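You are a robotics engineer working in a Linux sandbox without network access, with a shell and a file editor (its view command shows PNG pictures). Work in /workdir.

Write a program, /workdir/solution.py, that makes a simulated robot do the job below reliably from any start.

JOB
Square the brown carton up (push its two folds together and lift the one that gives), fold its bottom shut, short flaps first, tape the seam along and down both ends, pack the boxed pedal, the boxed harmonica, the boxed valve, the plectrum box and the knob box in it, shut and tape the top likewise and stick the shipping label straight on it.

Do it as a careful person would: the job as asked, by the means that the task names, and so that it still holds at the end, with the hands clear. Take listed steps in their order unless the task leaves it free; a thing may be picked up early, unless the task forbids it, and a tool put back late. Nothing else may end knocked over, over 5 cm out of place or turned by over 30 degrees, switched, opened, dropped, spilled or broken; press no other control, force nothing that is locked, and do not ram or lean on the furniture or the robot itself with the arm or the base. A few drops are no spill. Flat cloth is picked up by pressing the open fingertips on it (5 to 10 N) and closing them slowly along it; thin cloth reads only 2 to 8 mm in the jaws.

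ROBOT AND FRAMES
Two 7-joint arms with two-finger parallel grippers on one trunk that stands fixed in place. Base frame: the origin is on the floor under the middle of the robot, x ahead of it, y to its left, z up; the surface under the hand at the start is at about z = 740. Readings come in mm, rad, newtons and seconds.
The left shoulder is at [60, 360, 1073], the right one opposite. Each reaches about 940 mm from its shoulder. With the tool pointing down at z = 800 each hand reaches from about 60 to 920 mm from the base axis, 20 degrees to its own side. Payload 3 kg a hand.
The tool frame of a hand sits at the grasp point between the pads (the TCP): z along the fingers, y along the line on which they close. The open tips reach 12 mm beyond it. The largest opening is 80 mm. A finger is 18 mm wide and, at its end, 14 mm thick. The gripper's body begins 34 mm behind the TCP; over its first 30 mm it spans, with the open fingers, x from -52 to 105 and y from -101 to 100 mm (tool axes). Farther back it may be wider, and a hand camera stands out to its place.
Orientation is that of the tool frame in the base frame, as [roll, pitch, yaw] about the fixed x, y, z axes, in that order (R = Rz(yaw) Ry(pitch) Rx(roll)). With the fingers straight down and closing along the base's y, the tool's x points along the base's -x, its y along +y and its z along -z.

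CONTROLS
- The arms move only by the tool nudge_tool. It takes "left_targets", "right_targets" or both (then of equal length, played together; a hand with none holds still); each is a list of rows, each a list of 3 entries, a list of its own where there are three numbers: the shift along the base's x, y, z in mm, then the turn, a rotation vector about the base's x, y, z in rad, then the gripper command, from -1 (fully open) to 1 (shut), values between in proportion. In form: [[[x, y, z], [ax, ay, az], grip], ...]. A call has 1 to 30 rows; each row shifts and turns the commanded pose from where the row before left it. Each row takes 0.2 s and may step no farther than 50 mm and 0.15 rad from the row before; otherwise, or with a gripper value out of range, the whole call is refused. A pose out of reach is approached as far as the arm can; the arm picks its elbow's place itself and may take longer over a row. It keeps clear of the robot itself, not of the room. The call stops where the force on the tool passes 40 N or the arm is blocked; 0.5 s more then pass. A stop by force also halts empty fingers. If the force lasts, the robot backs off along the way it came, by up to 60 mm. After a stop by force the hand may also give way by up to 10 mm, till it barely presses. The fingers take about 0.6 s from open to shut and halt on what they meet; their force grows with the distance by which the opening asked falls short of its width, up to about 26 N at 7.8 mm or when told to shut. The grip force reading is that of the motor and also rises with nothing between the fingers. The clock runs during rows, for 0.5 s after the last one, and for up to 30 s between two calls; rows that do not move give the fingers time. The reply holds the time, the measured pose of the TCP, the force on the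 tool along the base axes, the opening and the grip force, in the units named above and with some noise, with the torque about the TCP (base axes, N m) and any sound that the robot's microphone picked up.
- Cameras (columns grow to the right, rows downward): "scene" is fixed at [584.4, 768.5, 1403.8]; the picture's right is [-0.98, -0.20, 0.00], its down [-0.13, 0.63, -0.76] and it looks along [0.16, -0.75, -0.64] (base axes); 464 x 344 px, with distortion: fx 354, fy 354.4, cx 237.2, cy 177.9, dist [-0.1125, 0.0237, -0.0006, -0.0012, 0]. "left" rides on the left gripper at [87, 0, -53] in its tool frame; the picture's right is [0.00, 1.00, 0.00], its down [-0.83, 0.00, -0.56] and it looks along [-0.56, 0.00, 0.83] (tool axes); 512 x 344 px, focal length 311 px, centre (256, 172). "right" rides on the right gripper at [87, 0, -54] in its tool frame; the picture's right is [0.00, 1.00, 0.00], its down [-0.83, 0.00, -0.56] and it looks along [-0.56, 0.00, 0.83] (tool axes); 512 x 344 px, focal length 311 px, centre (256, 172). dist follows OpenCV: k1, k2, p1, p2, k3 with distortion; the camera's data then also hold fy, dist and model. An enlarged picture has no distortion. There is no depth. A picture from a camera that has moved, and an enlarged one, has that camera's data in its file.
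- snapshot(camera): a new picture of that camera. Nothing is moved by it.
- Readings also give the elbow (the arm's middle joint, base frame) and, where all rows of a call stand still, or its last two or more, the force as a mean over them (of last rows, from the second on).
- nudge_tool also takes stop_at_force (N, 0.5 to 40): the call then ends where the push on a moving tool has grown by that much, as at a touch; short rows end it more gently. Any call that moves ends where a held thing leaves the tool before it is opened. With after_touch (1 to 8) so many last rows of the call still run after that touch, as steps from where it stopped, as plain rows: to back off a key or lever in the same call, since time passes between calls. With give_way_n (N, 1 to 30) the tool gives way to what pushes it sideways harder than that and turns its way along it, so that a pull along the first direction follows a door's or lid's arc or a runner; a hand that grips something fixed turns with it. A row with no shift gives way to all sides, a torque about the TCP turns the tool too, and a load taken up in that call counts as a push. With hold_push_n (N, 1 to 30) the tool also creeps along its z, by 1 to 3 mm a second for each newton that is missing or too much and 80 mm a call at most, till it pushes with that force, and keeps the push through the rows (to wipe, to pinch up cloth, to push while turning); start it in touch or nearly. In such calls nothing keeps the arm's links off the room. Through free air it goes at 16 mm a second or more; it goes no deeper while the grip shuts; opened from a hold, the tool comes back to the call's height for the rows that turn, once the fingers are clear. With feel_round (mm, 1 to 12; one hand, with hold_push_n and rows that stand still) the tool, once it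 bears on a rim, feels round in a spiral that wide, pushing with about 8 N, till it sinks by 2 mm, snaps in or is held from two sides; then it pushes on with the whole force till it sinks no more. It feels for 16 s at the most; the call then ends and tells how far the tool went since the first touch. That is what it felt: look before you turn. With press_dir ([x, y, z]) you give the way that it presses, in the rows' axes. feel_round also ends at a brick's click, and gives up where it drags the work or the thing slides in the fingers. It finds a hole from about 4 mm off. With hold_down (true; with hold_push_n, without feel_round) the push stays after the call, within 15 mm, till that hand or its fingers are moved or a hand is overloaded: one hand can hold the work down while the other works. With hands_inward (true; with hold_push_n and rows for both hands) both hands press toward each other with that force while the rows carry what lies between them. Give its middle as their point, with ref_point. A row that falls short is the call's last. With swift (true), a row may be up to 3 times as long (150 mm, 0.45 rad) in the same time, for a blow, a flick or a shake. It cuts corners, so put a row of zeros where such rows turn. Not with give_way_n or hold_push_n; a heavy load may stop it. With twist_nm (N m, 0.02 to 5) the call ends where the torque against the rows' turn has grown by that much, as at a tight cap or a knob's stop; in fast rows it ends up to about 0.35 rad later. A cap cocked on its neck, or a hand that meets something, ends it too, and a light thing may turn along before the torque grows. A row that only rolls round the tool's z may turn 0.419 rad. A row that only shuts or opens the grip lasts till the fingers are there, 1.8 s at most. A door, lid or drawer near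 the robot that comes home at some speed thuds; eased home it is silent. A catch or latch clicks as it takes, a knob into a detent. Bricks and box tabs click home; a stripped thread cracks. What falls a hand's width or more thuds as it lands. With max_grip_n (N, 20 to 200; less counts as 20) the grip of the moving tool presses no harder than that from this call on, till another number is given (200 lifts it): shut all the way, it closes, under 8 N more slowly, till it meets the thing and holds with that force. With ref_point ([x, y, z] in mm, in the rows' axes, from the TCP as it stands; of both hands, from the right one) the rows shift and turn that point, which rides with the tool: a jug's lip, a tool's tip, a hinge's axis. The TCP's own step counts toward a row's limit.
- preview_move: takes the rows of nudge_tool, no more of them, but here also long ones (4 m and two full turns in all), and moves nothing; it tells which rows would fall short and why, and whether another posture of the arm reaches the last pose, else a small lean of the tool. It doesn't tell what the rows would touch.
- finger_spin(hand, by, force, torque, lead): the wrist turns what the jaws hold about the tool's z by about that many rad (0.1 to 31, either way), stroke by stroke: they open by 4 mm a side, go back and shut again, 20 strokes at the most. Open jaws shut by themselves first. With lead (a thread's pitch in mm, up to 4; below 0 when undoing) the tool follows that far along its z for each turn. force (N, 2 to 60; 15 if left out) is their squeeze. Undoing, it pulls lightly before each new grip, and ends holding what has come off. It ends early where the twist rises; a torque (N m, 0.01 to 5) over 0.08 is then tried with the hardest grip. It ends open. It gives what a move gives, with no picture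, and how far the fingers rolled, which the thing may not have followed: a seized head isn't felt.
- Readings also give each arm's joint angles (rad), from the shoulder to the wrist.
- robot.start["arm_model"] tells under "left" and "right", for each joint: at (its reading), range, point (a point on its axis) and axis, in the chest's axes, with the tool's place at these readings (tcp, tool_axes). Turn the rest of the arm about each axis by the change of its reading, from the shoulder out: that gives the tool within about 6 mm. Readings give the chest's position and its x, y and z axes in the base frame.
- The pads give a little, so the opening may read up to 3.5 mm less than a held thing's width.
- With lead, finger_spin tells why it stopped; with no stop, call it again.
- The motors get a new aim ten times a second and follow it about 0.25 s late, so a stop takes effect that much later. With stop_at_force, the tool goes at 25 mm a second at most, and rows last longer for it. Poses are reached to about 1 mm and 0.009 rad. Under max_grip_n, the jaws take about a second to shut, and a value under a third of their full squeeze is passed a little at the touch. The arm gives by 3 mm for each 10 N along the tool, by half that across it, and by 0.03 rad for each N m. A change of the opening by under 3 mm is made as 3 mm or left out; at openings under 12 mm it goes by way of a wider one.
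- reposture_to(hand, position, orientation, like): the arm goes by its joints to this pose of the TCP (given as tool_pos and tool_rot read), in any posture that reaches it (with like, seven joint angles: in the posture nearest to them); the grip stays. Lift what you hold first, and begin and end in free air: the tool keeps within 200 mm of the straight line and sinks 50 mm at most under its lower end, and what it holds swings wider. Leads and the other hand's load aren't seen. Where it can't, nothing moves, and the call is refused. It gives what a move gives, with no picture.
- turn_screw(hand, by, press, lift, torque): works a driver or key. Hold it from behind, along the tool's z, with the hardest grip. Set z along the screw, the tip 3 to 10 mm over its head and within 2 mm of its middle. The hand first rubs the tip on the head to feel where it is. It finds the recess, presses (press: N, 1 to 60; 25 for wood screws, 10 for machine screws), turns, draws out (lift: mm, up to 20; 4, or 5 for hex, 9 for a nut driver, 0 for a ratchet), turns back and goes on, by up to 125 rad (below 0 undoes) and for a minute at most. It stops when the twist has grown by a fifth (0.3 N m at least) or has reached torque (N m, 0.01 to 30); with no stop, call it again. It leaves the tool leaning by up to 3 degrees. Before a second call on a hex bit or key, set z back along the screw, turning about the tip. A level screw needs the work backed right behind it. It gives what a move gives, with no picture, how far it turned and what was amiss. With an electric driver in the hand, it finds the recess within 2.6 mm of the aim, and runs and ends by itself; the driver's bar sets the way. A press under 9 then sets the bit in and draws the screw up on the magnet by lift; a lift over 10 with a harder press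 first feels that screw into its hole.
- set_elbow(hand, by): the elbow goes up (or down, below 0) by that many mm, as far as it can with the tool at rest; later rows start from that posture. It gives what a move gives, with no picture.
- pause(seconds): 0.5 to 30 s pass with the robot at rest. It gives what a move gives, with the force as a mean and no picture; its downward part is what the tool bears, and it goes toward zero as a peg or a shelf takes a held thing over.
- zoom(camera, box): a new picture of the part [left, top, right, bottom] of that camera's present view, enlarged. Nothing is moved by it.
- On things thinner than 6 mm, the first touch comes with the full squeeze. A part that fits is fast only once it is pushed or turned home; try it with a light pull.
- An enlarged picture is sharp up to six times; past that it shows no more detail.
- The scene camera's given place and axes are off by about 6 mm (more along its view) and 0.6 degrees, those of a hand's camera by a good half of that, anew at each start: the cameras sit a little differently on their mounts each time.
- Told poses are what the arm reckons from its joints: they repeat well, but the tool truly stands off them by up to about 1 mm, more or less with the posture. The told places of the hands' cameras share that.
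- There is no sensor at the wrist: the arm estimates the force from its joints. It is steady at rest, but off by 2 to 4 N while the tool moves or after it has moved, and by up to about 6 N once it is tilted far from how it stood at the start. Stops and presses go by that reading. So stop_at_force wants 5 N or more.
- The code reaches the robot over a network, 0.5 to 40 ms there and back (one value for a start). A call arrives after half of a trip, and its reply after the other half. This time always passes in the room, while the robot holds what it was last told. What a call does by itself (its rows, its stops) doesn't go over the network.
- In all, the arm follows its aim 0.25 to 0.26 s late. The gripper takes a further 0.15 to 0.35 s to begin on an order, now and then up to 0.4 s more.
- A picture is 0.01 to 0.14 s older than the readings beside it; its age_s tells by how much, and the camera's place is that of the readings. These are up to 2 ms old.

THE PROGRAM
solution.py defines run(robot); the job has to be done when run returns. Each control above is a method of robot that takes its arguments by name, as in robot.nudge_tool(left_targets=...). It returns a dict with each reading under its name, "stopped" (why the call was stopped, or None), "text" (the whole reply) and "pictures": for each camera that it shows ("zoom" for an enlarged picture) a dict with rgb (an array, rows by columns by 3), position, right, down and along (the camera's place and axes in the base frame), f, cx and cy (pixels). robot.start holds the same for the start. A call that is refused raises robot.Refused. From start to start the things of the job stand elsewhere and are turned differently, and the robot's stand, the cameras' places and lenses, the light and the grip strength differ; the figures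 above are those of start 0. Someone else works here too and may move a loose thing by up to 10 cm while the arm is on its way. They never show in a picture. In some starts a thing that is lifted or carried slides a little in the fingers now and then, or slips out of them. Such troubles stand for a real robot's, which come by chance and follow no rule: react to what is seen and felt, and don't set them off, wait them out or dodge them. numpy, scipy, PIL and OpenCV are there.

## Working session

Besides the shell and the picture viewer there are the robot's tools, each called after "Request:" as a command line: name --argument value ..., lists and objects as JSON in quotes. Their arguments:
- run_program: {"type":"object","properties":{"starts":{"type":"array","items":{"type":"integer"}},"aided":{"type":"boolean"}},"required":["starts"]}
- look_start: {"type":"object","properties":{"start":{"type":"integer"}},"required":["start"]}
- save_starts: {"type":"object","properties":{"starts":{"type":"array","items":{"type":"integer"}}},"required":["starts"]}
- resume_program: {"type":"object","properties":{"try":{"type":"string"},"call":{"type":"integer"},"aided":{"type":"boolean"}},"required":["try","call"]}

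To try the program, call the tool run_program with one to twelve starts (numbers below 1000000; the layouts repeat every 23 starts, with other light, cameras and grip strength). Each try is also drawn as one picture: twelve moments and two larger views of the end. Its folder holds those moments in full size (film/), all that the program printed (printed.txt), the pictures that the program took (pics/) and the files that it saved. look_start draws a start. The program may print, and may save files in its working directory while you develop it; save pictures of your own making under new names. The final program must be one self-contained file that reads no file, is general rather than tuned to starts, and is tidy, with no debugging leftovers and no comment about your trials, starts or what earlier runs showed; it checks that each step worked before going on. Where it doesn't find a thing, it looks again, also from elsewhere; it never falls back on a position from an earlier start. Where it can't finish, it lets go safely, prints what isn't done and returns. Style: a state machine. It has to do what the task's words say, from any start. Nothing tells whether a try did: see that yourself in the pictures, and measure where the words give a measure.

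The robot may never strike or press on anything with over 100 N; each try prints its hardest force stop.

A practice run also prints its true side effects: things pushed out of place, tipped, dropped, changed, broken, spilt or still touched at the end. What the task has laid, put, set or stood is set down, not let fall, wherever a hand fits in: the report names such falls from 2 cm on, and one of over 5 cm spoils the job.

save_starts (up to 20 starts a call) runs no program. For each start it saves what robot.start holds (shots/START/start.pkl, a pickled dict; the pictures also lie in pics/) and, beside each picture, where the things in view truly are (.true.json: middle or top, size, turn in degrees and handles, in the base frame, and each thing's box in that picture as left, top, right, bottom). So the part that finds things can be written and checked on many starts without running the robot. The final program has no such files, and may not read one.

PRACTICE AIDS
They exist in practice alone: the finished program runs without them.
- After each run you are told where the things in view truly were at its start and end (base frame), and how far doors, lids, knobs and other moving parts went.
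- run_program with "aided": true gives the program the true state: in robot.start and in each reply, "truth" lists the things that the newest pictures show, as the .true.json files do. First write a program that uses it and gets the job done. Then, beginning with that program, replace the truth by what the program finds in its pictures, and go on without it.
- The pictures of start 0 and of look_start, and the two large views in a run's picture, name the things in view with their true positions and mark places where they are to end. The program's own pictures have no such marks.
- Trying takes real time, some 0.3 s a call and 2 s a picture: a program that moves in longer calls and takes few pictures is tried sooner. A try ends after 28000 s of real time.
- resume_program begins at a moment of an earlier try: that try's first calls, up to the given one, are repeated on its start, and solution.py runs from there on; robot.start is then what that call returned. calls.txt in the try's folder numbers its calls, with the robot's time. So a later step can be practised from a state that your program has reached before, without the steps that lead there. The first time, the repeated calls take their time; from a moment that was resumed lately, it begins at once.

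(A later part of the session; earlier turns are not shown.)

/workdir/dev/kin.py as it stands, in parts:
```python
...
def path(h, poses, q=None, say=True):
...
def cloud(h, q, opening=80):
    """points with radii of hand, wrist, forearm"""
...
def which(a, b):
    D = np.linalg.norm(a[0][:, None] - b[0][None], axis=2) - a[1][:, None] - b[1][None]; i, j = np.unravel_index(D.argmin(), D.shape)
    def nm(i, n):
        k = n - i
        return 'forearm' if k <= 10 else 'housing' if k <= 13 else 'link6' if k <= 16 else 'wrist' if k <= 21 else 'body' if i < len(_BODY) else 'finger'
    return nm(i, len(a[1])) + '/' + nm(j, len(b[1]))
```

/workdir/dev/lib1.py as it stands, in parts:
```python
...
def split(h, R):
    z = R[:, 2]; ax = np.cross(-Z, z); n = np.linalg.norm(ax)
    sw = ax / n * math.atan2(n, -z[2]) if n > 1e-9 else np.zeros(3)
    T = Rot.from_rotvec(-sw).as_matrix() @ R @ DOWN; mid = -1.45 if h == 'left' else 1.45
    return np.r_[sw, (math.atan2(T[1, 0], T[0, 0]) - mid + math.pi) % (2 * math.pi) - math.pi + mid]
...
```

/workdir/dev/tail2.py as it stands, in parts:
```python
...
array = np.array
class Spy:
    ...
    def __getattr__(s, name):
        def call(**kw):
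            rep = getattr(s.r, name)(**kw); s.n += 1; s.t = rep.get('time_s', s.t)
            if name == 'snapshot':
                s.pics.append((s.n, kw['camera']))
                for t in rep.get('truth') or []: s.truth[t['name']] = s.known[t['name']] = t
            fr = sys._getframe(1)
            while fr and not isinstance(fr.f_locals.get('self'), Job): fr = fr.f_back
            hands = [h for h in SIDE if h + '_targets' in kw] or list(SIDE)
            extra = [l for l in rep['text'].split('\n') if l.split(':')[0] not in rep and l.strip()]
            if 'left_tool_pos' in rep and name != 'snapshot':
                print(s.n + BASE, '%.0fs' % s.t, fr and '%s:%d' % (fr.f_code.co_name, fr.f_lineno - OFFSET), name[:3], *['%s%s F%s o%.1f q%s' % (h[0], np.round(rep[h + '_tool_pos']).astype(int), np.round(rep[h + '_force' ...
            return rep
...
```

Request:
run_program --starts '[0,4,12,13,16,19]' --aided true

```text
start 0: the program ran to its end; ended at 316 s after 129 calls; force stops 0; side effects: none; picture: runs/061_start0/film.png
truly, at the start (base frame, mm): brown carton middle [740.0, 44.0, 742.0], turned -88.0 degrees; boxed pedal middle [875.0, 295.0, 764.0], turned -90.0 degrees; brown carton inside top [695.0, 42.0, 818.0], turned -88.0 degrees; boxed harmonica middle [795.0, 295.0, 757.0], turned -90.0 degrees; boxed valve middle [725.0, 295.0, 759.0], turned -90.0 degrees; plectrum box middle [655.0, 337.0, 756.0], turned -90.0 degrees; knob box middle [655.0, 253.0, 758.0], turned -90.0 degrees; shipping label middle [774.0, -450.0, 815.0], turned -90.0 degrees; brown carton back bottom flap middle [657.0, -109.0, 751.0], turned to 0.0 degrees (shut 90.0, open 0.0); red tape gun middle [770.0, -290.0, 769.0], turned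 0.0 degrees; brown carton back wall middle [745.0, -106.0, 751.0], turned to 178.0 degrees (shut 90.0, open 0.0); brown carton back top flap middle [834.0, -103.0, 751.0], turned to 0.0 degrees (shut 90.0, open 0.0); brown carton left bottom flap middle [654.0, 76.0, 748.0], turned to 0.0 degrees (shut 90.0, open 0.0); goods board middle [765.0, 295.0, 744.0], turned -90.0 degrees; brown carton front bottom flap middle [651.0, 40.0, 742.0], turned to 0.0 degrees (shut 90.0, open 0.0); label feeder middle [800.0, -450.0, 777.0], turned -90.0 degrees
truly, at the end (base frame, mm): brown carton middle [663.0, -92.0, 866.0], turned -8.0 degrees; boxed pedal middle [875.0, 295.0, 764.0], turned -90.0 degrees; brown carton inside top [673.0, -16.0, 911.0], turned -8.0 degrees; boxed harmonica middle [795.0, 295.0, 757.0], turned -90.0 degrees; boxed valve middle [725.0, 295.0, 759.0], turned -90.0 degrees; plectrum box middle [655.0, 337.0, 756.0], turned -90.0 degrees; knob box middle [655.0, 253.0, 758.0], turned -90.0 degrees; shipping label middle [774.0, -450.0, 815.0], turned -90.0 degrees; brown carton left bottom flap middle [563.0, -1.0, 951.0], turned to 0.5 degrees (shut 90.0, open 0.0); brown carton right bottom flap middle [784.0, -31.0, 951.0], turned to -0.0 degrees (shut 90.0, open 0.0); brown carton left wall middle [563.0, -1.0, 866.0], turned to 89.5 degrees (shut 90.0, open 0.0); brown carton right wall middle [784.0, -31.0, 866.0], turned to 89.5 degrees (shut 90.0, open 0.0); brown carton back bottom flap middle [689.0, 91.0, 939.0], turned to -55.6 degrees (shut 90.0, open 0.0); brown carton front bottom flap middle [659.0, -123.0, 939.0], turned to -54.6 degrees (shut 90.0, open 0.0); brown carton back wall middle [684.0, 60.0, 866.0], turned to 90.5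 degrees (shut 90.0, open 0.0); brown carton left top flap middle [563.0, -1.0, 782.0], turned to 0.0 degrees (shut 90.0, open 0.0)
truly, parts that move: brown carton back bottom flap turns from 90 (shut) to 0 (open) degrees: 0 at the start, -94.2 to 0 on the way, -55.6 at the end; brown carton back wall turns from 90 (shut) to 0 (open) degrees: 178 at the start, 45 to 178 on the way, 90.5 at the end; brown carton back top flap turns from 90 (shut) to 0 (open) degrees: 0 at the start, 0 to 0.9 on the way, 0.3 at the end; brown carton left bottom flap turns from 90 (shut) to 0 (open) degrees: 0 at the start, 0 to 0.5 on the way, 0.5 at the end; brown carton front bottom flap turns from 90 (shut) to 0 (open) degrees: 0 at the start, -92.7 to 0.1 on the way, -54.6 at the end; kitchen scale tare button slides from 0 (shut) to 2 (open) mm: -0 at the start, -0 to -0 on the way, -0 at the end; brown carton left wall turns from 90 (shut) to 0 (open) degrees: 2 at the start, 2 to 135 on the way, 89.5 at the end; brown carton left top flap turns from 90 (shut) to 0 (open) degrees: 0 at the start, 0 to 0 on the way, 0 at the end
[0] 0s survey
     see flat  745,-27,1.8 err 2.0,3.9,-0.2  
     see calibrate  744,-30,1.9  
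     see board  766,296,-0.2 corner 562,441,-0.2  
     see calibrate  743,-31,2.1  
     see gun  806,-280,0.2  
     see label  775,-451,-0.0  
[33] 59s align
     see flat  744,-30,1.8  
[42] 82s align
     see flat  719,-30,-0.3  
[45] 87s square
     see carton  720,-25,-0.8,66  
[60] 128s overbend
     see carton  717,61,1.2,2.3 err -2.7,6.6,0.2,4.5 BAD #74
[77] 181s stand
[87] 212s turn
     see carton  707,-16,-91,-0.1,0.4,0.9,-0.9,-0.8  
[100] 246s turn
     see carton  674,-15,-8.1,0.1,-0.2,0.6,-0.5,0.1  
[106] 252s spread_long
     see carton  674,-16,-8.0,0.0,-0.3,0.6,-0.1,0.0  
[120] 295s spread_long
     see carton  673,-15,-7.9,0.6,-0.5,-56,-54,0.5  
[127] 304s fold_short
fold_short: the left hand did not get to its aim
stopped for development

start 4: the program ran to its end; ended at 558 s after 240 calls; force stops 1, the hardest at 44 N; side effects: order gun is still touched; order carton back bottom is still touched; order carton front bottom is still touched; picture: runs/061_start4/film.png
truly, at the start (base frame, mm): brown carton middle [722.0, 151.0, 742.0], turned -97.0 degrees; boxed pedal middle [809.0, 396.0, 764.0], turned -88.0 degrees; brown carton inside top [678.0, 157.0, 818.0], turned -97.0 degrees; boxed harmonica middle [729.0, 393.0, 757.0], turned -88.0 degrees; boxed valve middle [659.0, 391.0, 759.0], turned -88.0 degrees; plectrum box middle [588.0, 430.0, 756.0], turned -88.0 degrees; knob box middle [591.0, 346.0, 758.0], turned -88.0 degrees; shipping label middle [667.0, -343.0, 815.0], turned -102.0 degrees; brown carton right bottom flap middle [615.0, -22.0, 744.0], turned to -0.0 degrees (shut 90.0, open 0.0); brown carton back bottom flap middle [616.0, 14.0, 751.0], turned to 0.0 degrees (shut 90.0,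 open 0.0); red tape gun middle [715.0, -184.0, 769.0], turned -6.0 degrees; brown carton back wall middle [704.0, 3.0, 751.0], turned to 178.0 degrees (shut 90.0, open 0.0); goods board middle [699.0, 392.0, 744.0], turned -88.0 degrees; brown carton left bottom flap middle [642.0, 197.0, 748.0], turned to 0.0 degrees (shut 90.0, open 0.0); brown carton back top flap middle [792.0, -8.0, 751.0], turned to 0.0 degrees (shut 90.0, open 0.0); label feeder middle [693.0, -348.0, 777.0], turned -102.0 degrees
truly, at the end (base frame, mm): brown carton middle [650.0, 49.0, 866.0], turned -50.0 degrees; boxed pedal middle [809.0, 396.0, 764.0], turned -88.0 degrees; brown carton inside top [709.0, 98.0, 911.0], turned -50.0 degrees; boxed harmonica middle [729.0, 393.0, 757.0], turned -88.0 degrees; boxed valve middle [659.0, 391.0, 759.0], turned -88.0 degrees; plectrum box middle [588.0, 430.0, 756.0], turned -88.0 degrees; knob box middle [591.0, 346.0, 758.0], turned -88.0 degrees; shipping label middle [667.0, -343.0, 815.0], turned -102.0 degrees; brown carton front bottom flap middle [668.0, 64.0, 947.0], turned to 38.0 degrees (shut 90.0, open 0.0); brown carton back bottom flap middle [752.0, 126.0, 945.0], turned to 44.0 degrees (shut 90.0, open 0.0); red tape gun middle [753.0, 24.0, 1067.0], turned 7.0 degrees; brown carton left bottom flap middle [663.0, 151.0, 914.0], turned to 89.1 degrees (shut 90.0, open 0.0); brown carton right bottom flap middle [760.0, 40.0, 908.0], turned to 97.4 degrees (shut 90.0, open 0.0); brown carton back wall middle [772.0, 143.0, 867.0], turned to 92.5 degrees (shut 90.0, open 0.0); brown carton left wall middle [639.0, 182.0, 867.0], turned to 87.5 degrees (shut 90.0, open 0.0); brown carton right wall middle [783.0, 10.0, 867.0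], turned to 87.5 degrees (shut 90.0, open 0.0)
truly, parts that move: brown carton right bottom flap turns from 90 (shut) to 0 (open) degrees: -0 at the start, -0 to 145.4 on the way, 97.4 at the end; brown carton back bottom flap turns from 90 (shut) to 0 (open) degrees: 0 at the start, -94.1 to 84.8 on the way, 44 at the end; brown carton back wall turns from 90 (shut) to 0 (open) degrees: 178 at the start, 45 to 178 on the way, 92.5 at the end; brown carton left bottom flap turns from 90 (shut) to 0 (open) degrees: 0 at the start, 0 to 149.1 on the way, 89.1 at the end; brown carton back top flap turns from 90 (shut) to 0 (open) degrees: 0 at the start, -0.2 to 0.7 on the way, 0.7 at the end; kitchen scale tare button slides from 0 (shut) to 2 (open) mm: -0 at the start, -0 to -0 on the way, -0 at the end; brown carton front bottom flap turns from 90 (shut) to 0 (open) degrees: 0 at the start, -93.9 to 81.6 on the way, 38 at the end; brown carton left wall turns from 90 (shut) to 0 (open) degrees: 2 at the start, 2 to 135 on the way, 87.5 at the end
[0] 0s survey
     see flat  711,73,-7.3 err -1.6,-3.1,-0.3  
     see calibrate  713,76,-7.3  
     see board  699,391,2.1 corner 510,541,-0.2  
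     see calibrate  714,78,-7.2  
     see gun  753,-178,-5.7  
     see label  667,-342,-12  
[34] 63s align
     see flat  712,76,-7.2  
[43] 88s align
     see flat  667,79,-0.1  
[46] 93s square
     see carton  670,80,-0.0,65  
[61] 135s overbend
     see carton  667,166,1.5,1.4 err -4.1,4.0,-0.5,3.6  
[78] 188s stand
[88] 223s turn
     see carton  653,35,-90,-0.3,-0.1,-0.8,0.7,-0.3  
[101] 258s turn
     see carton  659,34,-8.6,0.5,-0.7,-0.2,0.4,-0.1  
[107] 264s spread_long
     see carton  659,34,-8.6,0.3,-0.8,0.0,0.2,-0.3  
[121] 306s spread_long
     see carton  658,34,-8.3,0.9,-1.0,-57,-55,0.3  
[128] 316s fold_short
     see carton  663,34,-8.2,90,90,-56,-54,0.8  
[146] 376s fold_long
     see carton  666,34,-7.2,90,88,48,43,-1.2  
[160] 419s take_gun
     see gun  753,-178,-5.7  
[164] 430s tidy_gun
     see gun  753,-178,-6.0  
[178] 451s tidy_gun
     see gun  757,-161,-13  
[192] 476s tidy_gun
     see gun  757,-153,-5.3  
[195] 482s take_gun
     see gun  757,-153,-5.3  
[207] 503s tape
tape: stopped in row 22 (left hand): the force on the tool passed its limit at 44 N (the readings are from after the stop); the commanded pose is now the measured one
stopped for development

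start 12: the program ran to its end; ended at 1079 s after 485 calls; force stops 0; side effects: order carton left top is still touched; order carton right top is still touched; picture: runs/061_start12/film.png
truly, at the start (base frame, mm): brown carton middle [703.0, -59.0, 742.0], turned -114.0 degrees; boxed pedal middle [820.0, 224.0, 764.0], turned -90.0 degrees; brown carton inside top [662.0, -41.0, 818.0], turned -114.0 degrees; boxed harmonica middle [740.0, 224.0, 757.0], turned -90.0 degrees; boxed valve middle [670.0, 223.0, 759.0], turned -90.0 degrees; plectrum box middle [600.0, 265.0, 756.0], turned -90.0 degrees; knob box middle [600.0, 181.0, 758.0], turned -90.0 degrees; shipping label middle [724.0, -541.0, 815.0], turned -104.0 degrees; brown carton back wall middle [642.0, -196.0, 751.0], turned to 178.0 degrees (shut 90.0, open 0.0); brown carton back top flap middle [723.0, -232.0, 751.0], turned to 0.0 degrees (shut 90.0, open 0.0); red tape gun middle [720.0, -390.0, 769.0], turned 0.0 degrees; brown carton back bottom flap middle [561.0, -161.0, 751.0], turned to 0.0 degrees (shut 90.0, open 0.0); brown carton front top flap middle [784.0, -95.0, 742.0], turned to 0.0 degrees (shut 90.0, open 0.0); goods board middle [710.0, 224.0, 744.0], turned -90.0 degrees; brown carton front bottom flap middle [621.0, -23.0, 742.0], turned to 0.0 degrees (shut 90.0, open 0.0); brown carton left wall middle [717.0, -27.0, 748.0], turned to 2.0 degrees (shut 90.0, open 0.0)
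truly, at the end (base frame, mm): brown carton middle [650.0, -154.0, 792.0], turned 173.0 degrees; boxed pedal middle [664.0, -68.0, 761.0], turned -98.0 degrees; boxed harmonica middle [684.0, -72.0, 790.0], turned -98.0 degrees; boxed valve middle [646.0, -66.0, 792.0], turned -98.0 degrees; plectrum box middle [683.0, -48.0, 811.0], turned -98.0 degrees; knob box middle [675.0, -93.0, 813.0], turned -98.0 degrees; brown carton left top flap middle [786.0, -94.0, 875.0], turned to -20.0 degrees (shut 90.0, open 0.0); brown carton right top flap middle [528.0, -61.0, 870.0], turned to -36.3 degrees (shut 90.0, open 0.0); brown carton right wall middle [551.0, -64.0, 792.0], turned to 91.6 degrees (shut 90.0, open 0.0); brown carton left wall middle [773.0, -92.0, 792.0], turned to 91.6 degrees (shut 90.0, open 0.0); brown carton left bottom flap middle [735.0, -86.0, 745.0], turned to 89.7 degrees (shut 90.0, open 0.0); brown carton right bottom flap middle [588.0, -70.0, 745.0], turned to 89.7 degrees (shut 90.0, open 0.0); brown carton back top flap middle [677.0, 29.0, 864.0], turned to -56.5 degrees (shut 90.0, open 0.0); brown carton back wall middle [673.0, -2.0, 792.0], turned to 88.4 degrees (shut 90.0, open 0.0); brown carton front top flap middle [646.0, -185.0, 865.0], turned to -55.3 degrees (shut 90.0, open 0.0); brown carton back bottom flap middle [669.0, -40.0, 742.0], turned to 90.0 degrees (shut 90.0, open 0.0)
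truly, parts that move: brown carton back wall turns from 90 (shut) to 0 (open) degrees: 178 at the start, 45 to 178 on the way, 88.4 at the end; brown carton back top flap turns from 90 (shut) to 0 (open) degrees: 0 at the start, -95.9 to 1.2 on the way, -56.5 at the end; brown carton back bottom flap turns from 90 (shut) to 0 (open) degrees: 0 at the start, -96.4 to 90.4 on the way, 90 at the end; brown carton front top flap turns from 90 (shut) to 0 (open) degrees: 0 at the start, -93.9 to 1.5 on the way, -55.3 at the end; brown carton front bottom flap turns from 90 (shut) to 0 (open) degrees: 0 at the start, -94 to 90.4 on the way, 90 at the end; brown carton left wall turns from 90 (shut) to 0 (open) degrees: 2 at the start, 2 to 135 on the way, 91.6 at the end; kitchen scale tare button slides from 0 (shut) to 2 (open) mm: -0 at the start, -0 to -0 on the way, -0 at the end; brown carton left bottom flap turns from 90 (shut) to 0 (open) degrees: 0 at the start, -0.1 to 151.9 on the way, 89.7 at the end
28s turn
     see carton  658,-110,-90,-0.4,0.8,0.2,-0.3,-0.5  
[106] 262s turn
     see carton  660,-74,-7.9,0.1,-0.5,0.2,-0.2,-0.1  
[112] 268s spread_long
     see carton  660,-73,-8.0,0.2,-0.5,0.6,-0.6,-0.1  
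[126] 310s spread_long
     see carton  660,-72,-7.8,-0.1,-0.2,-56,-54,0.3  
[133] 321s fold_short
     see carton  664,-73,-8.1,92,86,-57,-54,0.7  
[151] 383s fold_long
     see carton  661,-79,-6.0,80,89,41,46,-0.9 err -1.6,0.2,-0.0,-11,0.3,0.7,-0.1,-1.6 BAD #162
[165] 428s take_gun
     see gun  760,-381,-2.4  
[169] 439s tidy_gun
     see gun  760,-381,-2.3  
[183] 461s tidy_gun
     see gun  734,-381,0.3  
[186] 466s take_gun
     see gun  734,-381,0.3  
[201] 491s tape
[243] 582s return_gun
[250] 601s check_tape
     see carton  661,-79,-5.5,97,27,29,60,-0.3 err -2.8,-0.8,-0.5,5.8,-64,-61,-30,-0.9 BAD #253
     see tape_cover  1.0,1.0,0.9  
[268] 631s tidy_gun
     see gun  736,-378,1.1  
[272] 641s turn_upright
     see carton  661,-79,-5.3,3.7,24,29,63,-0.4 err -2.4,-0.8,-0.3,-88,-66,-61,-27,-1.1 BAD #276
     see carton  666,-77,-8.0,-0.3,0.7,-0.8,2.0,1.1 err 3.2,-2.4,0.0,-0.7,0.7,-1.1,1.1,1.1  
[307] 726s spread_long
     see carton  665,-77,-8.1,0.2,-0.0,-0.5,1.8,1.2  
[321] 769s spread_long
     see carton  664,-79,-8.1,0.4,-0.3,-57,-54,1.6  
[328] 780s spread_short
     see carton  664,-79,-8.1,0.5,-0.2,-57,-54,1.7  
[342] 826s spread_short
     see carton  662,-79,-7.3,-42,-41,-57,-54,1.7 err 3.1,-0.9,-0.3,-0.5,0.8,-0.2,0.8,-0.0  
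[349] 839s pick
     see goods boxed pedal 821,224,763,-90,0.3  
[361] 859s stow
[368] 875s pick
     see goods boxed pedal 665,-69,762,83,0.1  
[374] 884s pick
     see goods boxed harmonica 741,223,755,-90,0.5  
[386] 903s stow
[393] 918s pick
     see goods boxed harmonica 680,-71,790,82,0.1  
[399] 928s pick
     see goods boxed valve 671,222,755,-90,0.9 err 1.2,-1.4,-3.9,0.2,0.9  
[411] 946s stow
[418] 960s pick
     see goods boxed valve 647,-65,797,83,0.7 err 0.0,0.1,3.7,-0.4,0.7  
[424] 970s pick
     see goods knob box 601,180,757,-90,0.3  
[436] 988s stow
[443] 1002s pick
     see goods knob box 677,-94,814,83,0.6  
[449] 1012s pick
     see goods plectrum box 601,265,754,-89,2.6 err 0.8,-0.4,-2.3,0.8,2.6  
[461] 1030s stow
[468] 1045s pick
     see goods plectrum box 684,-48,813,83,2.3  
[474] 1054s pick
     see carton  662,-79,-7.3,-41,100,-57,-54,1.8 err 2.8,-0.8,-0.3,-0.1,141,-0.4,1.4,0.1 BAD #477
[480] 1061s fold_short
fold_short: the left hand did not get to its aim
stopped for development

start 13: the program ran to its end; ended at 1049 s after 470 calls; force stops 0; side effects: order board is still touched; picture: runs/061_start13/film.png
truly, at the start (base frame, mm): brown carton middle [734.0, 6.0, 742.0], turned -107.0 degrees; boxed pedal middle [681.0, 239.0, 764.0], turned 97.0 degrees; brown carton inside top [692.0, 19.0, 818.0], turned -107.0 degrees; boxed harmonica middle [760.0, 248.0, 757.0], turned 97.0 degrees; boxed valve middle [830.0, 257.0, 759.0], turned 97.0 degrees; plectrum box middle [904.0, 224.0, 756.0], turned 97.0 degrees; knob box middle [894.0, 307.0, 758.0], turned 97.0 degrees; shipping label middle [704.0, -489.0, 815.0], turned -118.0 degrees; brown carton right wall middle [680.0, -171.0, 744.0], turned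 to 2.0 degrees (shut 90.0, open 0.0); brown carton right bottom flap middle [599.0, -146.0, 744.0], turned to -0.0 degrees (shut 90.0, open 0.0); brown carton back wall middle [691.0, -137.0, 751.0], turned to 178.0 degrees (shut 90.0, open 0.0); brown carton back bottom flap middle [606.0, -111.0, 751.0], turned to 0.0 degrees (shut 90.0, open 0.0); brown carton right top flap middle [762.0, -195.0, 744.0], turned to -0.0 degrees (shut 90.0, open 0.0); red tape gun middle [778.0, -335.0, 769.0], turned -1.0 degrees; brown carton back top flap middle [776.0, -163.0, 751.0], turned to 0.0 degrees (shut 90.0, open 0.0); label feeder middle [727.0, -501.0, 777.0], turned -118.0 degrees
truly, at the end (base frame, mm): brown carton middle [645.0, -105.0, 792.0], turned 174.0 degrees; plectrum box middle [906.0, 225.0, 756.0], turned 97.0 degrees; knob box middle [896.0, 308.0, 758.0], turned 97.0 degrees; shipping label middle [704.0, -489.0, 815.0], turned -118.0 degrees; goods board middle [792.0, 253.0, 744.0], turned 97.0 degrees; carton leaflet middle [1120.0, 146.0, 873.0], turned -89.0 degrees; lantern glass board middle [935.0, 205.0, 500.0], turned -90.0 degrees; kitchen scale middle [930.0, 600.0, 889.0], turned -90.0 degrees; brown carton back top flap middle [670.0, 79.0, 864.0], turned to -56.7 degrees (shut 90.0, open 0.0); cress seedling middle [550.0, -720.0, 913.0], turned 80.0 degrees; brown carton left wall middle [767.0, -40.0, 792.0], turned to 91.8 degrees (shut 90.0, open 0.0); toaster browning dial middle [1072.0, 600.0, 918.0], turned to 100.0 degrees (shut 0.0, open 250.0); brown carton left top flap middle [792.0, -44.0, 868.0], turned to -40.9 degrees (shut 90.0, open 0.0); brown carton left bottom flap middle [729.0, -35.0, 745.0], turned to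 89.7 degrees (shut 90.0, open 0.0); brown carton front top flap middle [642.0, -136.0, 865.0], turned to -55.7 degrees (shut 90.0, open 0.0); label feeder middle [727.0, -501.0, 777.0], turned -118.0 degrees
truly, parts that move: brown carton right wall turns from 90 (shut) to 0 (open) degrees: 2 at the start, 2 to 92.4 on the way, 91.8 at the end; brown carton right bottom flap turns from 90 (shut) to 0 (open) degrees: -0 at the start, -0 to 141.8 on the way, 89.7 at the end; brown carton back wall turns from 90 (shut) to 0 (open) degrees: 178 at the start, 45 to 178 on the way, 88.2 at the end; brown carton back bottom flap turns from 90 (shut) to 0 (open) degrees: 0 at the start, -95 to 90.3 on the way, 90 at the end; brown carton right top flap turns from 90 (shut) to 0 (open) degrees: -0 at the start, -70.8 to -0 on the way, -40.6 at the end; brown carton back top flap turns from 90 (shut) to 0 (open) degrees: 0 at the start, -96.2 to 1 on the way, -56.7 at the end; brown carton front bottom flap turns from 90 (shut) to 0 (open) degrees: 0 at the start, -93.3 to 90.3 on the way, 90 at the end; brown carton left bottom flap turns from 90 (shut) to 0 (open) degrees: 0 at the start, -0.1 to 150.2 on the way, 89.7 at the end
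     see calibrate  711,-65,-17  
     see board  788,252,7.1 corner 559,390,-0.0  
     see calibrate  709,-67,-17 err -3.5,-1.5,-0.3  
     see gun  811,-326,-1.2  
     see label  702,-488,-28  
[33] 60s align
     see flat  711,-65,-17  
[42] 84s align
     see flat  706,-70,-0.4  
[45] 90s square
     see carton  708,-70,-0.5,66  
[60] 131s overbend
     see carton  706,17,0.9,1.4 err -3.5,5.3,-0.1,3.6  
[77] 184s stand
[87] 214s turn
     see carton  703,-58,-91,-0.4,-1.1,-0.2,0.2,-0.4  
[100] 249s turn
     see carton  673,-24,-7.9,0.6,-0.9,0.3,-0.2,-0.2  
[106] 255s spread_long
     see carton  673,-25,-7.9,0.5,-0.5,0.3,-0.0,-0.1  
[120] 298s spread_long
     see carton  673,-23,-7.6,0.6,-0.4,-57,-54,0.5  
[127] 307s fold_short
     see carton  677,-24,-7.6,90,88,-57,-55,0.5  
[145] 371s fold_long
     see carton  677,-24,-6.3,89,88,46,43,-0.9 err -3.4,1.0,-0.3,-0.6,0.0,2.0,-1.7,-1.4  
[160] 418s take_gun
     see gun  811,-326,-1.4  
[164] 429s tidy_gun
     see gun  811,-326,-1.3  
[178] 452s tidy_gun
     see gun  838,-309,-7.7  
[192] 477s tidy_gun
     see gun  835,-297,-1.1  
[195] 482s take_gun
     see gun  835,-297,-1.0  
[207] 503s tape
[249] 594s return_gun
[256] 612s check_tape
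     see carton  FAIL true 681,-26,-6.0,90,90,90,90,-0.9 BAD #259
     see tape_cover  1.0,1.0,0.8  
[280] 656s tidy_gun
     see gun  838,-299,-1.6  
[285] 667s turn_upright
     see carton  FAIL true 681,-26,-6.0,90,90,90,90,-0.9 BAD #289
     see carton  661,-27,-7.6,0.3,-0.3,0.2,1.3,1.5  
[326] 766s spread_long
     see carton  661,-27,-7.4,0.2,-0.3,0.1,-1.0,1.8  
[340] 808s spread_long
     see carton  661,-28,-7.1,0.6,-0.6,-58,-56,1.9  
[347] 818s spread_short
     see carton  661,-28,-7.1,0.7,-0.5,-58,-56,2.0  
[361] 863s spread_short
     see carton  659,-29,-6.0,-41,-41,-58,-56,1.9  
[368] 877s pick
     see goods boxed pedal 680,238,760,-83,0.4 err -0.7,-1.3,-4.2,0.0,0.4  
[380] 896s stow
[387] 912s pick
     see goods boxed pedal 662,-16,761,84,0.4  
[393] 921s pick
     see goods boxed harmonica 759,249,754,-83,0.4 err -0.6,0.7,-3.2,-0.1,0.4  
[405] 940s stow
[412] 955s pick
     see goods boxed harmonica 678,-19,791,84,0.7  
[418] 964s pick
     see goods boxed valve 830,257,755,-84,0.1 err -0.3,0.0,-4.0,-0.6,0.1  
[430] 983s stow
[437] 997s pick
     see goods boxed valve 642,-15,796,84,0.6 err -1.9,1.7,2.8,-0.3,0.6  
[458] 1029s pick
     see goods knob box 892,308,758,-83,0.5  
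pick: the knob box is not between the fingers
stopped for development

start 16: the program ran to its end; ended at 153 s after 68 calls; force stops 1, the hardest at 40 N; side effects: none; picture: runs/061_start16/film.png
truly, at the start (base frame, mm): brown carton middle [664.0, -42.0, 742.0], turned -95.0 degrees; boxed pedal middle [866.0, 195.0, 764.0], turned -92.0 degrees; brown carton inside top [620.0, -38.0, 818.0], turned -95.0 degrees; boxed harmonica middle [786.0, 199.0, 757.0], turned -92.0 degrees; boxed valve middle [716.0, 202.0, 759.0], turned -92.0 degrees; plectrum box middle [648.0, 247.0, 756.0], turned -92.0 degrees; knob box middle [644.0, 163.0, 758.0], turned -92.0 degrees; shipping label middle [736.0, -565.0, 815.0], turned -82.0 degrees; brown carton back bottom flap middle [563.0, -184.0, 751.0], turned to 0.0 degrees (shut 90.0, open 0.0); brown carton back wall middle [651.0, -191.0, 751.0], turned to 178.0 degrees (shut 90.0, open 0.0); brown carton front bottom flap middle [576.0, -34.0, 742.0], turned to 0.0 degrees (shut 90.0, open 0.0); brown carton left bottom flap middle [583.0, 0.0, 748.0], turned to 0.0 degrees (shut 90.0, open 0.0); brown carton left wall middle [667.0, -7.0, 748.0], turned to 2.0 degrees (shut 90.0, open 0.0); brown carton back top flap middle [740.0, -199.0, 751.0], turned to 0.0 degrees (shut 90.0, open 0.0); brown carton front top flap middle [753.0, -50.0, 742.0], turned to 0.0 degrees (shut 90.0, open 0.0); brown carton left top flap middle [752.0, -14.0, 748.0], turned to 0.0 degrees (shut 90.0, open 0.0)
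truly, at the end (base frame, mm): brown carton middle [802.0, -37.0, 742.0], turned -89.0 degrees; boxed pedal middle [866.0, 195.0, 764.0], turned -92.0 degrees; brown carton inside top [757.0, -37.0, 818.0], turned -89.0 degrees; boxed harmonica middle [786.0, 199.0, 757.0], turned -92.0 degrees; boxed valve middle [716.0, 202.0, 759.0], turned -92.0 degrees; plectrum box middle [648.0, 247.0, 756.0], turned -92.0 degrees; knob box middle [644.0, 163.0, 758.0], turned -92.0 degrees; shipping label middle [736.0, -565.0, 815.0], turned -82.0 degrees; brown carton front bottom flap middle [713.0, -38.0, 742.0], turned to 0.1 degrees (shut 90.0, open 0.0); red tape gun middle [711.0, -388.0, 769.0], turned -8.0 degrees; brown carton left bottom flap middle [717.0, 4.0, 775.0], turned to 0.0 degrees (shut 90.0, open 0.0); brown carton back bottom flap middle [715.0, -175.0, 805.0], turned to 0.0 degrees (shut 90.0, open 0.0); brown carton right bottom flap middle [719.0, -217.0, 772.0], turned to -0.0 degrees (shut 90.0, open 0.0); brown carton right wall middle [804.0, -217.0, 772.0], turned to 23.3 degrees (shut 90.0, open 0.0); brown carton left wall middle [802.0, 5.0, 775.0], turned to 23.3 degrees (shut 90.0, open 0.0); brown carton back wall middle [803.0, -175.0, 805.0], turned to 156.7 degrees (shut 90.0, open 0.0)
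truly, parts that move: brown carton back bottom flap turns from 90 (shut) to 0 (open) degrees: 0 at the start, 0 to 0 on the way, 0 at the end; brown carton back wall turns from 90 (shut) to 0 (open) degrees: 178 at the start, 121.6 to 178 on the way, 156.7 at the end; brown carton front bottom flap turns from 90 (shut) to 0 (open) degrees: 0 at the start, 0 to 0.1 on the way, 0.1 at the end; brown carton left bottom flap turns from 90 (shut) to 0 (open) degrees: 0 at the start, 0 to 0 on the way, 0 at the end; brown carton left wall turns from 90 (shut) to 0 (open) degrees: 2 at the start, 2 to 58.4 on the way, 23.3 at the end; brown carton back top flap turns from 90 (shut) to 0 (open) degrees: 0 at the start, 0 to 0 on the way, 0 at the end; brown carton front top flap turns from 90 (shut) to 0 (open) degrees: 0 at the start, 0 to 0.1 on the way, 0.1 at the end; brown carton left top flap turns from 90 (shut) to 0 (open) degrees: 0 at the start, 0 to 0 on the way, 0 at the end
[0] 0s survey
     see flat  658,-120,-4.9 err 0.5,-3.5,0.1  
     see calibrate  656,-117,-5.0  
     see board  791,197,-2.3 err 35,-2.9,-0.3 corner 669,338,0.1 BAD #22
     see calibrate  658,-117,-4.8  
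     see gun  749,-384,-7.3  
     see label  737,-565,7.7  
[39] 71s align
     see flat  657,-118,-5.1  
[48] 100s align
     see flat  801,-111,0.6  
[51] 105s square
     see carton  802,-107,0.4,65  
[66] 145s overbend
overbend: stopped in row 11 (left hand): the force on the tool passed its limit at 40 N (the readings are from after the stop); the commanded pose is now the measured one
stopped for development

start 19: the program ran to its end; ended at 322 s after 131 calls; force stops 0; side effects: none; picture: runs/061_start19/film.png
truly, at the start (base frame, mm): brown carton middle [728.0, 106.0, 742.0], turned -93.0 degrees; boxed pedal middle [837.0, 327.0, 764.0], turned -99.0 degrees; brown carton inside top [683.0, 108.0, 818.0], turned -93.0 degrees; boxed harmonica middle [758.0, 340.0, 757.0], turned -99.0 degrees; boxed valve middle [689.0, 351.0, 759.0], turned -99.0 degrees; plectrum box middle [626.0, 404.0, 756.0], turned -99.0 degrees; knob box middle [613.0, 321.0, 758.0], turned -99.0 degrees; shipping label middle [817.0, -418.0, 815.0], turned -68.0 degrees; red tape gun middle [770.0, -240.0, 769.0], turned 0.0 degrees; brown carton back wall middle [719.0, -44.0, 751.0], turned to 178.0 degrees (shut 90.0, open 0.0); brown carton back bottom flap middle [630.0, -39.0, 751.0], turned to 0.0 degrees (shut 90.0, open 0.0); brown carton back top flap middle [807.0, -49.0, 751.0], turned to 0.0 degrees (shut 90.0, open 0.0); label feeder middle [841.0, -408.0, 777.0], turned -68.0 degrees; goods board middle [728.0, 345.0, 744.0], turned -99.0 degrees; brown carton front bottom flap middle [639.0, 111.0, 742.0], turned to 0.0 degrees (shut 90.0, open 0.0); brown carton front top flap middle [816.0, 100.0, 742.0], turned to 0.0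 degrees (shut 90.0, open 0.0)
truly, at the end (base frame, mm): brown carton middle [662.0, -96.0, 866.0], turned -8.0 degrees; boxed pedal middle [837.0, 327.0, 764.0], turned -99.0 degrees; brown carton inside top [672.0, -20.0, 911.0], turned -8.0 degrees; boxed harmonica middle [758.0, 340.0, 757.0], turned -99.0 degrees; boxed valve middle [689.0, 351.0, 759.0], turned -99.0 degrees; plectrum box middle [626.0, 404.0, 756.0], turned -99.0 degrees; knob box middle [613.0, 321.0, 758.0], turned -99.0 degrees; shipping label middle [817.0, -418.0, 815.0], turned -68.0 degrees; brown carton right bottom flap middle [784.0, -34.0, 951.0], turned to -0.0 degrees (shut 90.0, open 0.0); brown carton left bottom flap middle [562.0, -5.0, 951.0], turned to 0.2 degrees (shut 90.0, open 0.0); brown carton left wall middle [562.0, -5.0, 866.0], turned to 89.2 degrees (shut 90.0, open 0.0); brown carton right wall middle [784.0, -34.0, 866.0], turned to 89.2 degrees (shut 90.0, open 0.0); brown carton front bottom flap middle [658.0, -127.0, 939.0], turned to -54.7 degrees (shut 90.0, open 0.0); brown carton back bottom flap middle [688.0, 88.0, 939.0], turned to -55.8 degrees (shut 90.0, open 0.0); brown carton back wall middle [684.0, 56.0, 866.0], turned to 90.8 degrees (shut 90.0, open 0.0); brown carton left top flap middle [562.0, -5.0, 782.0], turned to 0.0 degrees (shut 90.0, open 0.0)
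truly, parts that move: brown carton back wall turns from 90 (shut) to 0 (open) degrees: 178 at the start, 45 to 178 on the way, 90.8 at the end; brown carton back bottom flap turns from 90 (shut) to 0 (open) degrees: 0 at the start, -94.6 to 0 on the way, -55.8 at the end; brown carton back top flap turns from 90 (shut) to 0 (open) degrees: 0 at the start, 0 to 0.3 on the way, 0.3 at the end; brown carton front bottom flap turns from 90 (shut) to 0 (open) degrees: 0 at the start, -92.9 to 0.1 on the way, -54.7 at the end; brown carton front top flap turns from 90 (shut) to 0 (open) degrees: 0 at the start, 0 to 0.6 on the way, 0.6 at the end; kitchen scale tare button slides from 0 (shut) to 2 (open) mm: -0 at the start, -0 to -0 on the way, -0 at the end; brown carton left bottom flap turns from 90 (shut) to 0 (open) degrees: 0 at the start, -0.2 to 0.2 on the way, 0.2 at the end; brown carton left wall turns from 90 (shut) to 0 (open) degrees: 2 at the start, 2 to 135 on the way, 89.2 at the end
[0] 0s survey
     see flat  729,28,-3.3 err 4.4,-2.6,-0.3  
     see calibrate  723,30,-3.4  
     see board  729,344,-9.1 corner 560,491,0.2  
     see calibrate  724,31,-3.4  
     see gun  807,-230,0.1  
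     see label  817,-418,22  
[33] 62s align
     see flat  723,29,-3.4  
[42] 85s align
     see flat  718,32,-0.6  
[45] 90s square
     see carton  718,35,-1.2,65  
[60] 131s overbend
     see carton  721,121,1.0,2.0 err 1.4,4.7,0.0,4.2  
[77] 182s stand
[87] 215s turn
     see carton  705,-17,-91,-0.2,0.2,0.5,-0.9,-0.5  
[100] 249s turn
     see carton  673,-19,-7.7,0.8,-1.0,-0.0,-0.4,0.3  
[106] 255s spread_long
     see carton  673,-19,-7.6,1.0,-1.1,-0.1,-0.4,0.2  
[120] 298s spread_long
     see carton  672,-21,-7.6,0.9,-1.1,-57,-53,0.8  
[127] 308s fold_short
fold_short: the left hand did not get to its aim
stopped for development
```

```bash
cd /workdir; for s in 0 19 12; do echo == $s; tail -3 runs/061_start$s/trace.txt | cut -c1-260; done; echo == 13 ok; grep "fold_short" runs/061_start13/trace.txt | head -6 | cut -c1-260; echo == 4;  tail -4 runs/061_start4/trace.txt | cut -c1-260; echo == 13; tail -7 runs/061_start13/trace.txt | cut -c1-260
```

```text
== 0
126 304s see_carton:144 nud l[ 541   96 1128] F[ 1 -1  0] o80.0 q[ 0.6 -0.1 -0.1  2.1  0.   1.  -0.2] 
128 310s fold_short:411 nud l[ 500  421 1079] F[ 3 -1 -1] o80.0 q[ 0.3 -0.3 -0.4  2.4 -0.1  1.1 -0. ] 
129 316s fold_short:412 nud l[ 536   12 1048] F[ 1 -1 -1] o0.0 q[ 0.6  0.1  0.   2.  -0.1  1.   0.5] r[ 808  -36 1054] F[ 0  0 -3] o0.0 q[ 0.5  0.8 -0.2  1.1  0.2  1.  -2.7] 
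== 19
129 320s fold_short:412 nud l[ 532   -5 1047] F[-1  2  3] o0.0 q[ 0.6  0.1  0.1  2.  -0.1  1.   0.6] r[ 808  -39 1052] F[-1  1  0] o0.0 q[ 0.4  0.8  0.   1.   0.   1.  -2.6] 
130 321s fold_short:413 nud l[532  -5 976] F[0 1 1] o0.0 q[ 0.6  0.2  0.1  2.  -0.1  0.8  0.6] r[808 -39 982] F[-1  0 -1] o0.0 q[ 0.4  0.9  0.   1.  -0.   1.  -2.6] 
131 322s fold_short:414 nud l[535  -6 977] F[0 0 1] o0.0 q[ 0.6  0.2  0.1  2.  -0.1  0.8  0.6] r[800 -39 982] F[-1  0 -1] o0.0 q[ 0.4  0.8  0.   1.1 -0.   1.  -2.6] 
== 12
483 1074s fold_short:413 nud l[477 -55 880] F[ 2  0 -1] o0.0 q[ 0.5  0.4  0.3  2.1 -0.2  0.7  0.8] r[ 841 -101  883] F[1 1 1] o0.0 q[ 0.3  1.   0.1  1.1 -0.1  0.8 -2.7] 
484 1076s fold_short:414 nud l[512 -60 900] F[1 1 1] o0.0 q[ 0.5  0.4  0.3  2.  -0.2  0.8  0.7] r[805 -96 904] F[ 1  0 -2] o0.0 q[ 0.3  1.   0.1  1.  -0.1  1.1 -2.6] 
485 1079s fold_short:414 nud l[494 -58 868] F[-2  3  4] o0.0 q[ 0.5  0.5  0.3  2.  -0.2  0.7  0.8] r[813 -98 877] F[ 4  2 11] o0.0 q[ 0.2  1.   0.2  0.9 -0.2  1.1 -2.6] 
== 13 ok
128 313s fold_short:411 nud l[ 499  416 1078] F[0 0 0] o80.0 q[ 0.4 -0.4 -0.5  2.4 -0.2  1.1  0. ] 
129 315s fold_short:411 rep l[ 500  420 1080] F[-2  0  1] o80.0 q[-0.  -0.3 -0.1  2.4 -0.   1.1 -0.1] r[ 498 -419 1081] F[ 0  1 -1] o79.6 q[ 0.1 -0.3 -0.2  2.4 -0.1  1.1 -0.1] 
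130 321s fold_short:412 nud l[ 535   -5 1048] F[0 0 0] o0.0 q[ 0.3  0.2  0.4  2.  -0.1  1.   0.6] r[ 806  -43 1051] F[ 0  0 -2] o0.0 q[ 0.4  0.8  0.1  1.1 -0.   1.  -2.6] 
131 322s fold_short:413 nud l[535  -4 978] F[ 0 -1  1] o0.0 q[ 0.3  0.2  0.3  2.  -0.2  0.8  0.6] r[806 -43 981] F[-2  0 -1] o0.0 q[ 0.4  0.9  0.1  1.1 -0.   1.  -2.6] 
132 330s fold_short:414 nud l[586 -12 907] F[3 1 3] o0.0 q[ 1.1  0.4 -0.5  2.1 -0.   0.3  0.6] r[754 -34 905] F[-3  0  3] o0.0 q[ 0.3  0.9  0.2  1.1 -0.   1.2 -2.6] 
133 332s fold_short:416 nud l[583 -12 904] F[ 2 -1  3] o0.0 q[ 1.1  0.4 -0.5  2.1 -0.   0.3  0.6] r[757 -35 903] F[-5  2  4] o0.0 q[ 0.3  0.9  0.2  1.  -0.   1.2 -2.6] 
== 4
237 548s feel:524 nud r[ 802   16 1108] F[-2  0  1] o21.8 q[-0.   0.8  0.5  1.2  1.1  0.9  1.4] 
238 552s tape:545 nud r[ 736   24 1105] F[ 7  2 -8] o23.9 q[-0.1  0.6  0.6  1.6  1.2  0.8  1.1] 
239 553s tape:547 nud l[604  39 969] F[1 1 0] o60.1 q[ 0.   0.3  0.5  2.  -0.4  0.7  0.7] 
240 558s tape:548 nud l[697  94 959] F[2 0 6] o6.5 q[-0.5  0.7  0.9  1.7  0.1  0.8 -1.5] stopped in row 22 (left hand): the force on the tool passed its limit at 44 N (the readings are from
== 13
462 1037s pick:604 nud l[859 309 910] F[ 1 -1 -2] o80.0 q[ 0.2  0.9 -0.1  1.1 -0.2  1.  -1.3] 
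463 1038s pick:604 nud l[859 309 910] F[ 1 -1 -2] o80.0 q[ 0.2  0.9 -0.1  1.1 -0.2  1.  -1.3] 
465 1042s pick:612 nud l[877 293 805] F[ 1  1 -1] o80.0 q[ 0.1  1.1 -0.   1.1 -0.6  0.7 -2.5] 
466 1044s pick:613 nud l[877 293 804] F[ 0  1 -2] o80.0 q[ 0.1  1.1 -0.   1.1 -0.6  0.7 -2.5] 
468 1045s pick:615 nud l[884 300 787] F[-1 -1 -1] o56.0 q[ 0.1  1.2 -0.   1.  -0.6  0.7 -2.5] 
469 1047s pick:616 nud l[893 306 772] F[-2  0  0] o55.9 q[ 0.1  1.2 -0.   0.9 -0.6  0.7 -2.5] stopped in row 5 (left hand): the force on the tool changed by as much as was asked; the commanded p
470 1049s pick:617 nud l[892 306 773] F[2 0 1] o55.9 q[ 0.1  1.2 -0.   0.9 -0.6  0.7 -2.5] 
```

```bash
cd /workdir && cat > dev/gaps.py <<'E'
import sys,re,numpy as np
sys.path.insert(0,'/workdir/dev'); import kin
def q(s): return np.array(s.split(),float)
for l in open(sys.argv[1]):
    m=re.findall(r'q\[([^\]]*)\]',l)
    if len(m)==2 and (len(sys.argv)<3 or sys.argv[2] in l):
        a,b=kin.cloud('left',q(m[0]),0),kin.cloud('right',q(m[1]),0); g=kin.gap(a,b)
        if g<70: print(*l.split()[:3],'gap %.0f'%g,kin.which(a,b),'W',kin.fk('left',q(m[0]))[3][4].round(),kin.fk('right',q(m[1]))[3][4].round(),'E',kin.fk('left',q(m[0]))[3][3].round(),kin.fk('right',q(m[1]))[3][3].round())
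E
sed -i "s/np.round(rep\[h + '_joint angles'\], 1)/np.round(rep[h + '_joint angles'], 2)/" dev/tail2.py
for s in 0 19 13 12 4; do echo == $s; python3 dev/gaps.py runs/061_start$s/trace.txt fold_short; done; tail -3 runs/061_start0/calls.txt | cut -c1-400
```

```text
== 0
129 316s fold_short:412 gap 42 body/forearm W [ 462.   85. 1257.] [ 684. -107. 1193.] E [ 154.  296. 1379.] [ 316. -239. 1235.]
== 19
129 320s fold_short:412 gap 36 body/forearm W [ 434.   48. 1257.] [ 683.  -96. 1227.] E [ 149.  289. 1379.] [ 322. -249. 1234.]
130 321s fold_short:413 gap 6 body/forearm W [ 447.   39. 1207.] [ 694.  -92. 1159.] E [ 174.  272. 1366.] [ 335. -244. 1205.]
131 322s fold_short:414 gap 28 body/forearm W [ 447.   39. 1207.] [ 681.  -97. 1188.] E [ 174.  272. 1366.] [ 322. -249. 1234.]
== 13
130 321s fold_short:412 gap 6 link6/forearm W [ 452.   49. 1214.] [ 665.  -62. 1189.] E [ 182.  289. 1368.] [ 318. -242. 1234.]
131 322s fold_short:413 gap -25 body/forearm W [ 480.   86. 1211.] [ 672.  -59. 1122.] E [ 187.  295. 1367.] [ 332. -236. 1205.]
132 330s fold_short:414 gap 44 body/forearm W [ 456.   64. 1095.] [ 684.  -86. 1126.] E [ 181.  209. 1336.] [ 340. -256. 1206.]
133 332s fold_short:416 gap 63 link6/forearm W [ 456.   64. 1095.] [ 693.  -89. 1164.] E [ 181.  209. 1336.] [ 340. -256. 1206.]
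134 334s fold_short:416 gap 63 link6/forearm W [ 456.   64. 1095.] [ 693.  -89. 1164.] E [ 181.  209. 1336.] [ 340. -256. 1206.]
135 336s fold_short:416 gap 63 link6/forearm W [ 456.   64. 1095.] [ 693.  -89. 1164.] E [ 181.  209. 1336.] [ 340. -256. 1206.]
136 354s fold_short:418 gap 63 link6/forearm W [ 456.   64. 1095.] [ 693.  -89. 1164.] E [ 181.  209. 1336.] [ 340. -256. 1206.]
137 356s fold_short:419 gap 17 body/forearm W [ 462.   63. 1218.] [ 681.  -93. 1232.] E [ 156.  259. 1368.] [ 326. -261. 1235.]
== 12
136 335s fold_short:412 gap 27 link6/forearm W [ 431.    4. 1251.] [ 691. -123. 1239.] E [ 174.  277. 1368.] [ 331. -280. 1237.]
137 336s fold_short:413 gap 33 link6/forearm W [ 430.    7. 1167.] [ 704. -121. 1171.] E [ 200.  266. 1352.] [ 346. -277. 1208.]
138 343s fold_short:414 gap 50 body/forearm W [ 464.   34. 1108.] [ 709. -150. 1126.] E [ 225.  251. 1333.] [ 349. -285. 1206.]
143 369s fold_short:419 gap 12 link6/forearm W [ 442.   -8. 1197.] [ 691. -123. 1239.] E [ 196.  258. 1352.] [ 331. -280. 1237.]
482 1072s fold_short:412 gap 45 wrist/forearm W [ 411.   15. 1129.] [ 699. -122. 1122.] E [ 196.  258. 1352.] [ 343. -264. 1205.]
483 1074s fold_short:413 gap 41 wrist/forearm W [ 413.   14. 1082.] [ 701. -121. 1053.] E [ 220.  245. 1333.] [ 354. -260. 1175.]
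484 1076s fold_short:414 gap 22 link6/forearm W [ 4.330e+02 -1.000e+00  1.113e+03] [ 711. -121. 1091.] E [ 220.  245. 1333.] [ 354. -260. 1175.]
485 1079s fold_short:414 gap 65 wrist/forearm W [ 4.340e+02 -1.000e+00  1.062e+03] [ 730. -157. 1134.] E [ 242.  233. 1312.] [ 360. -282. 1176.]
== 4
131 328s fold_short:412 gap 51 body/forearm W [ 436.  103. 1266.] [ 681.  -93. 1232.] E [ 128.  313. 1389.] [ 326. -261. 1235.]
132 329s fold_short:413 gap 67 body/forearm W [ 437.  107. 1187.] [ 684.  -86. 1126.] E [ 158.  304. 1380.] [ 340. -256. 1206.]
133 336s fold_short:414 gap 49 link6/housing W [ 472.  138. 1093.] [ 668.  -52. 1134.] E [ 215.  286. 1351.] [ 336. -249. 1208.]
135 339s fold_short:416 gap 24 body/housing W [ 472.  138. 1093.] [ 670.  -51. 1066.] E [ 215.  286. 1351.] [ 348. -246. 1177.]
138 362s fold_short:419 gap 39 body/housing W [ 460.  144. 1186.] [ 659.  -55. 1200.] E [ 162.  311. 1379.] [ 322. -253. 1237.]
127 304.0 s snapshot
128 309.9 s nudge_tool
129 316.1 s nudge_tool
```

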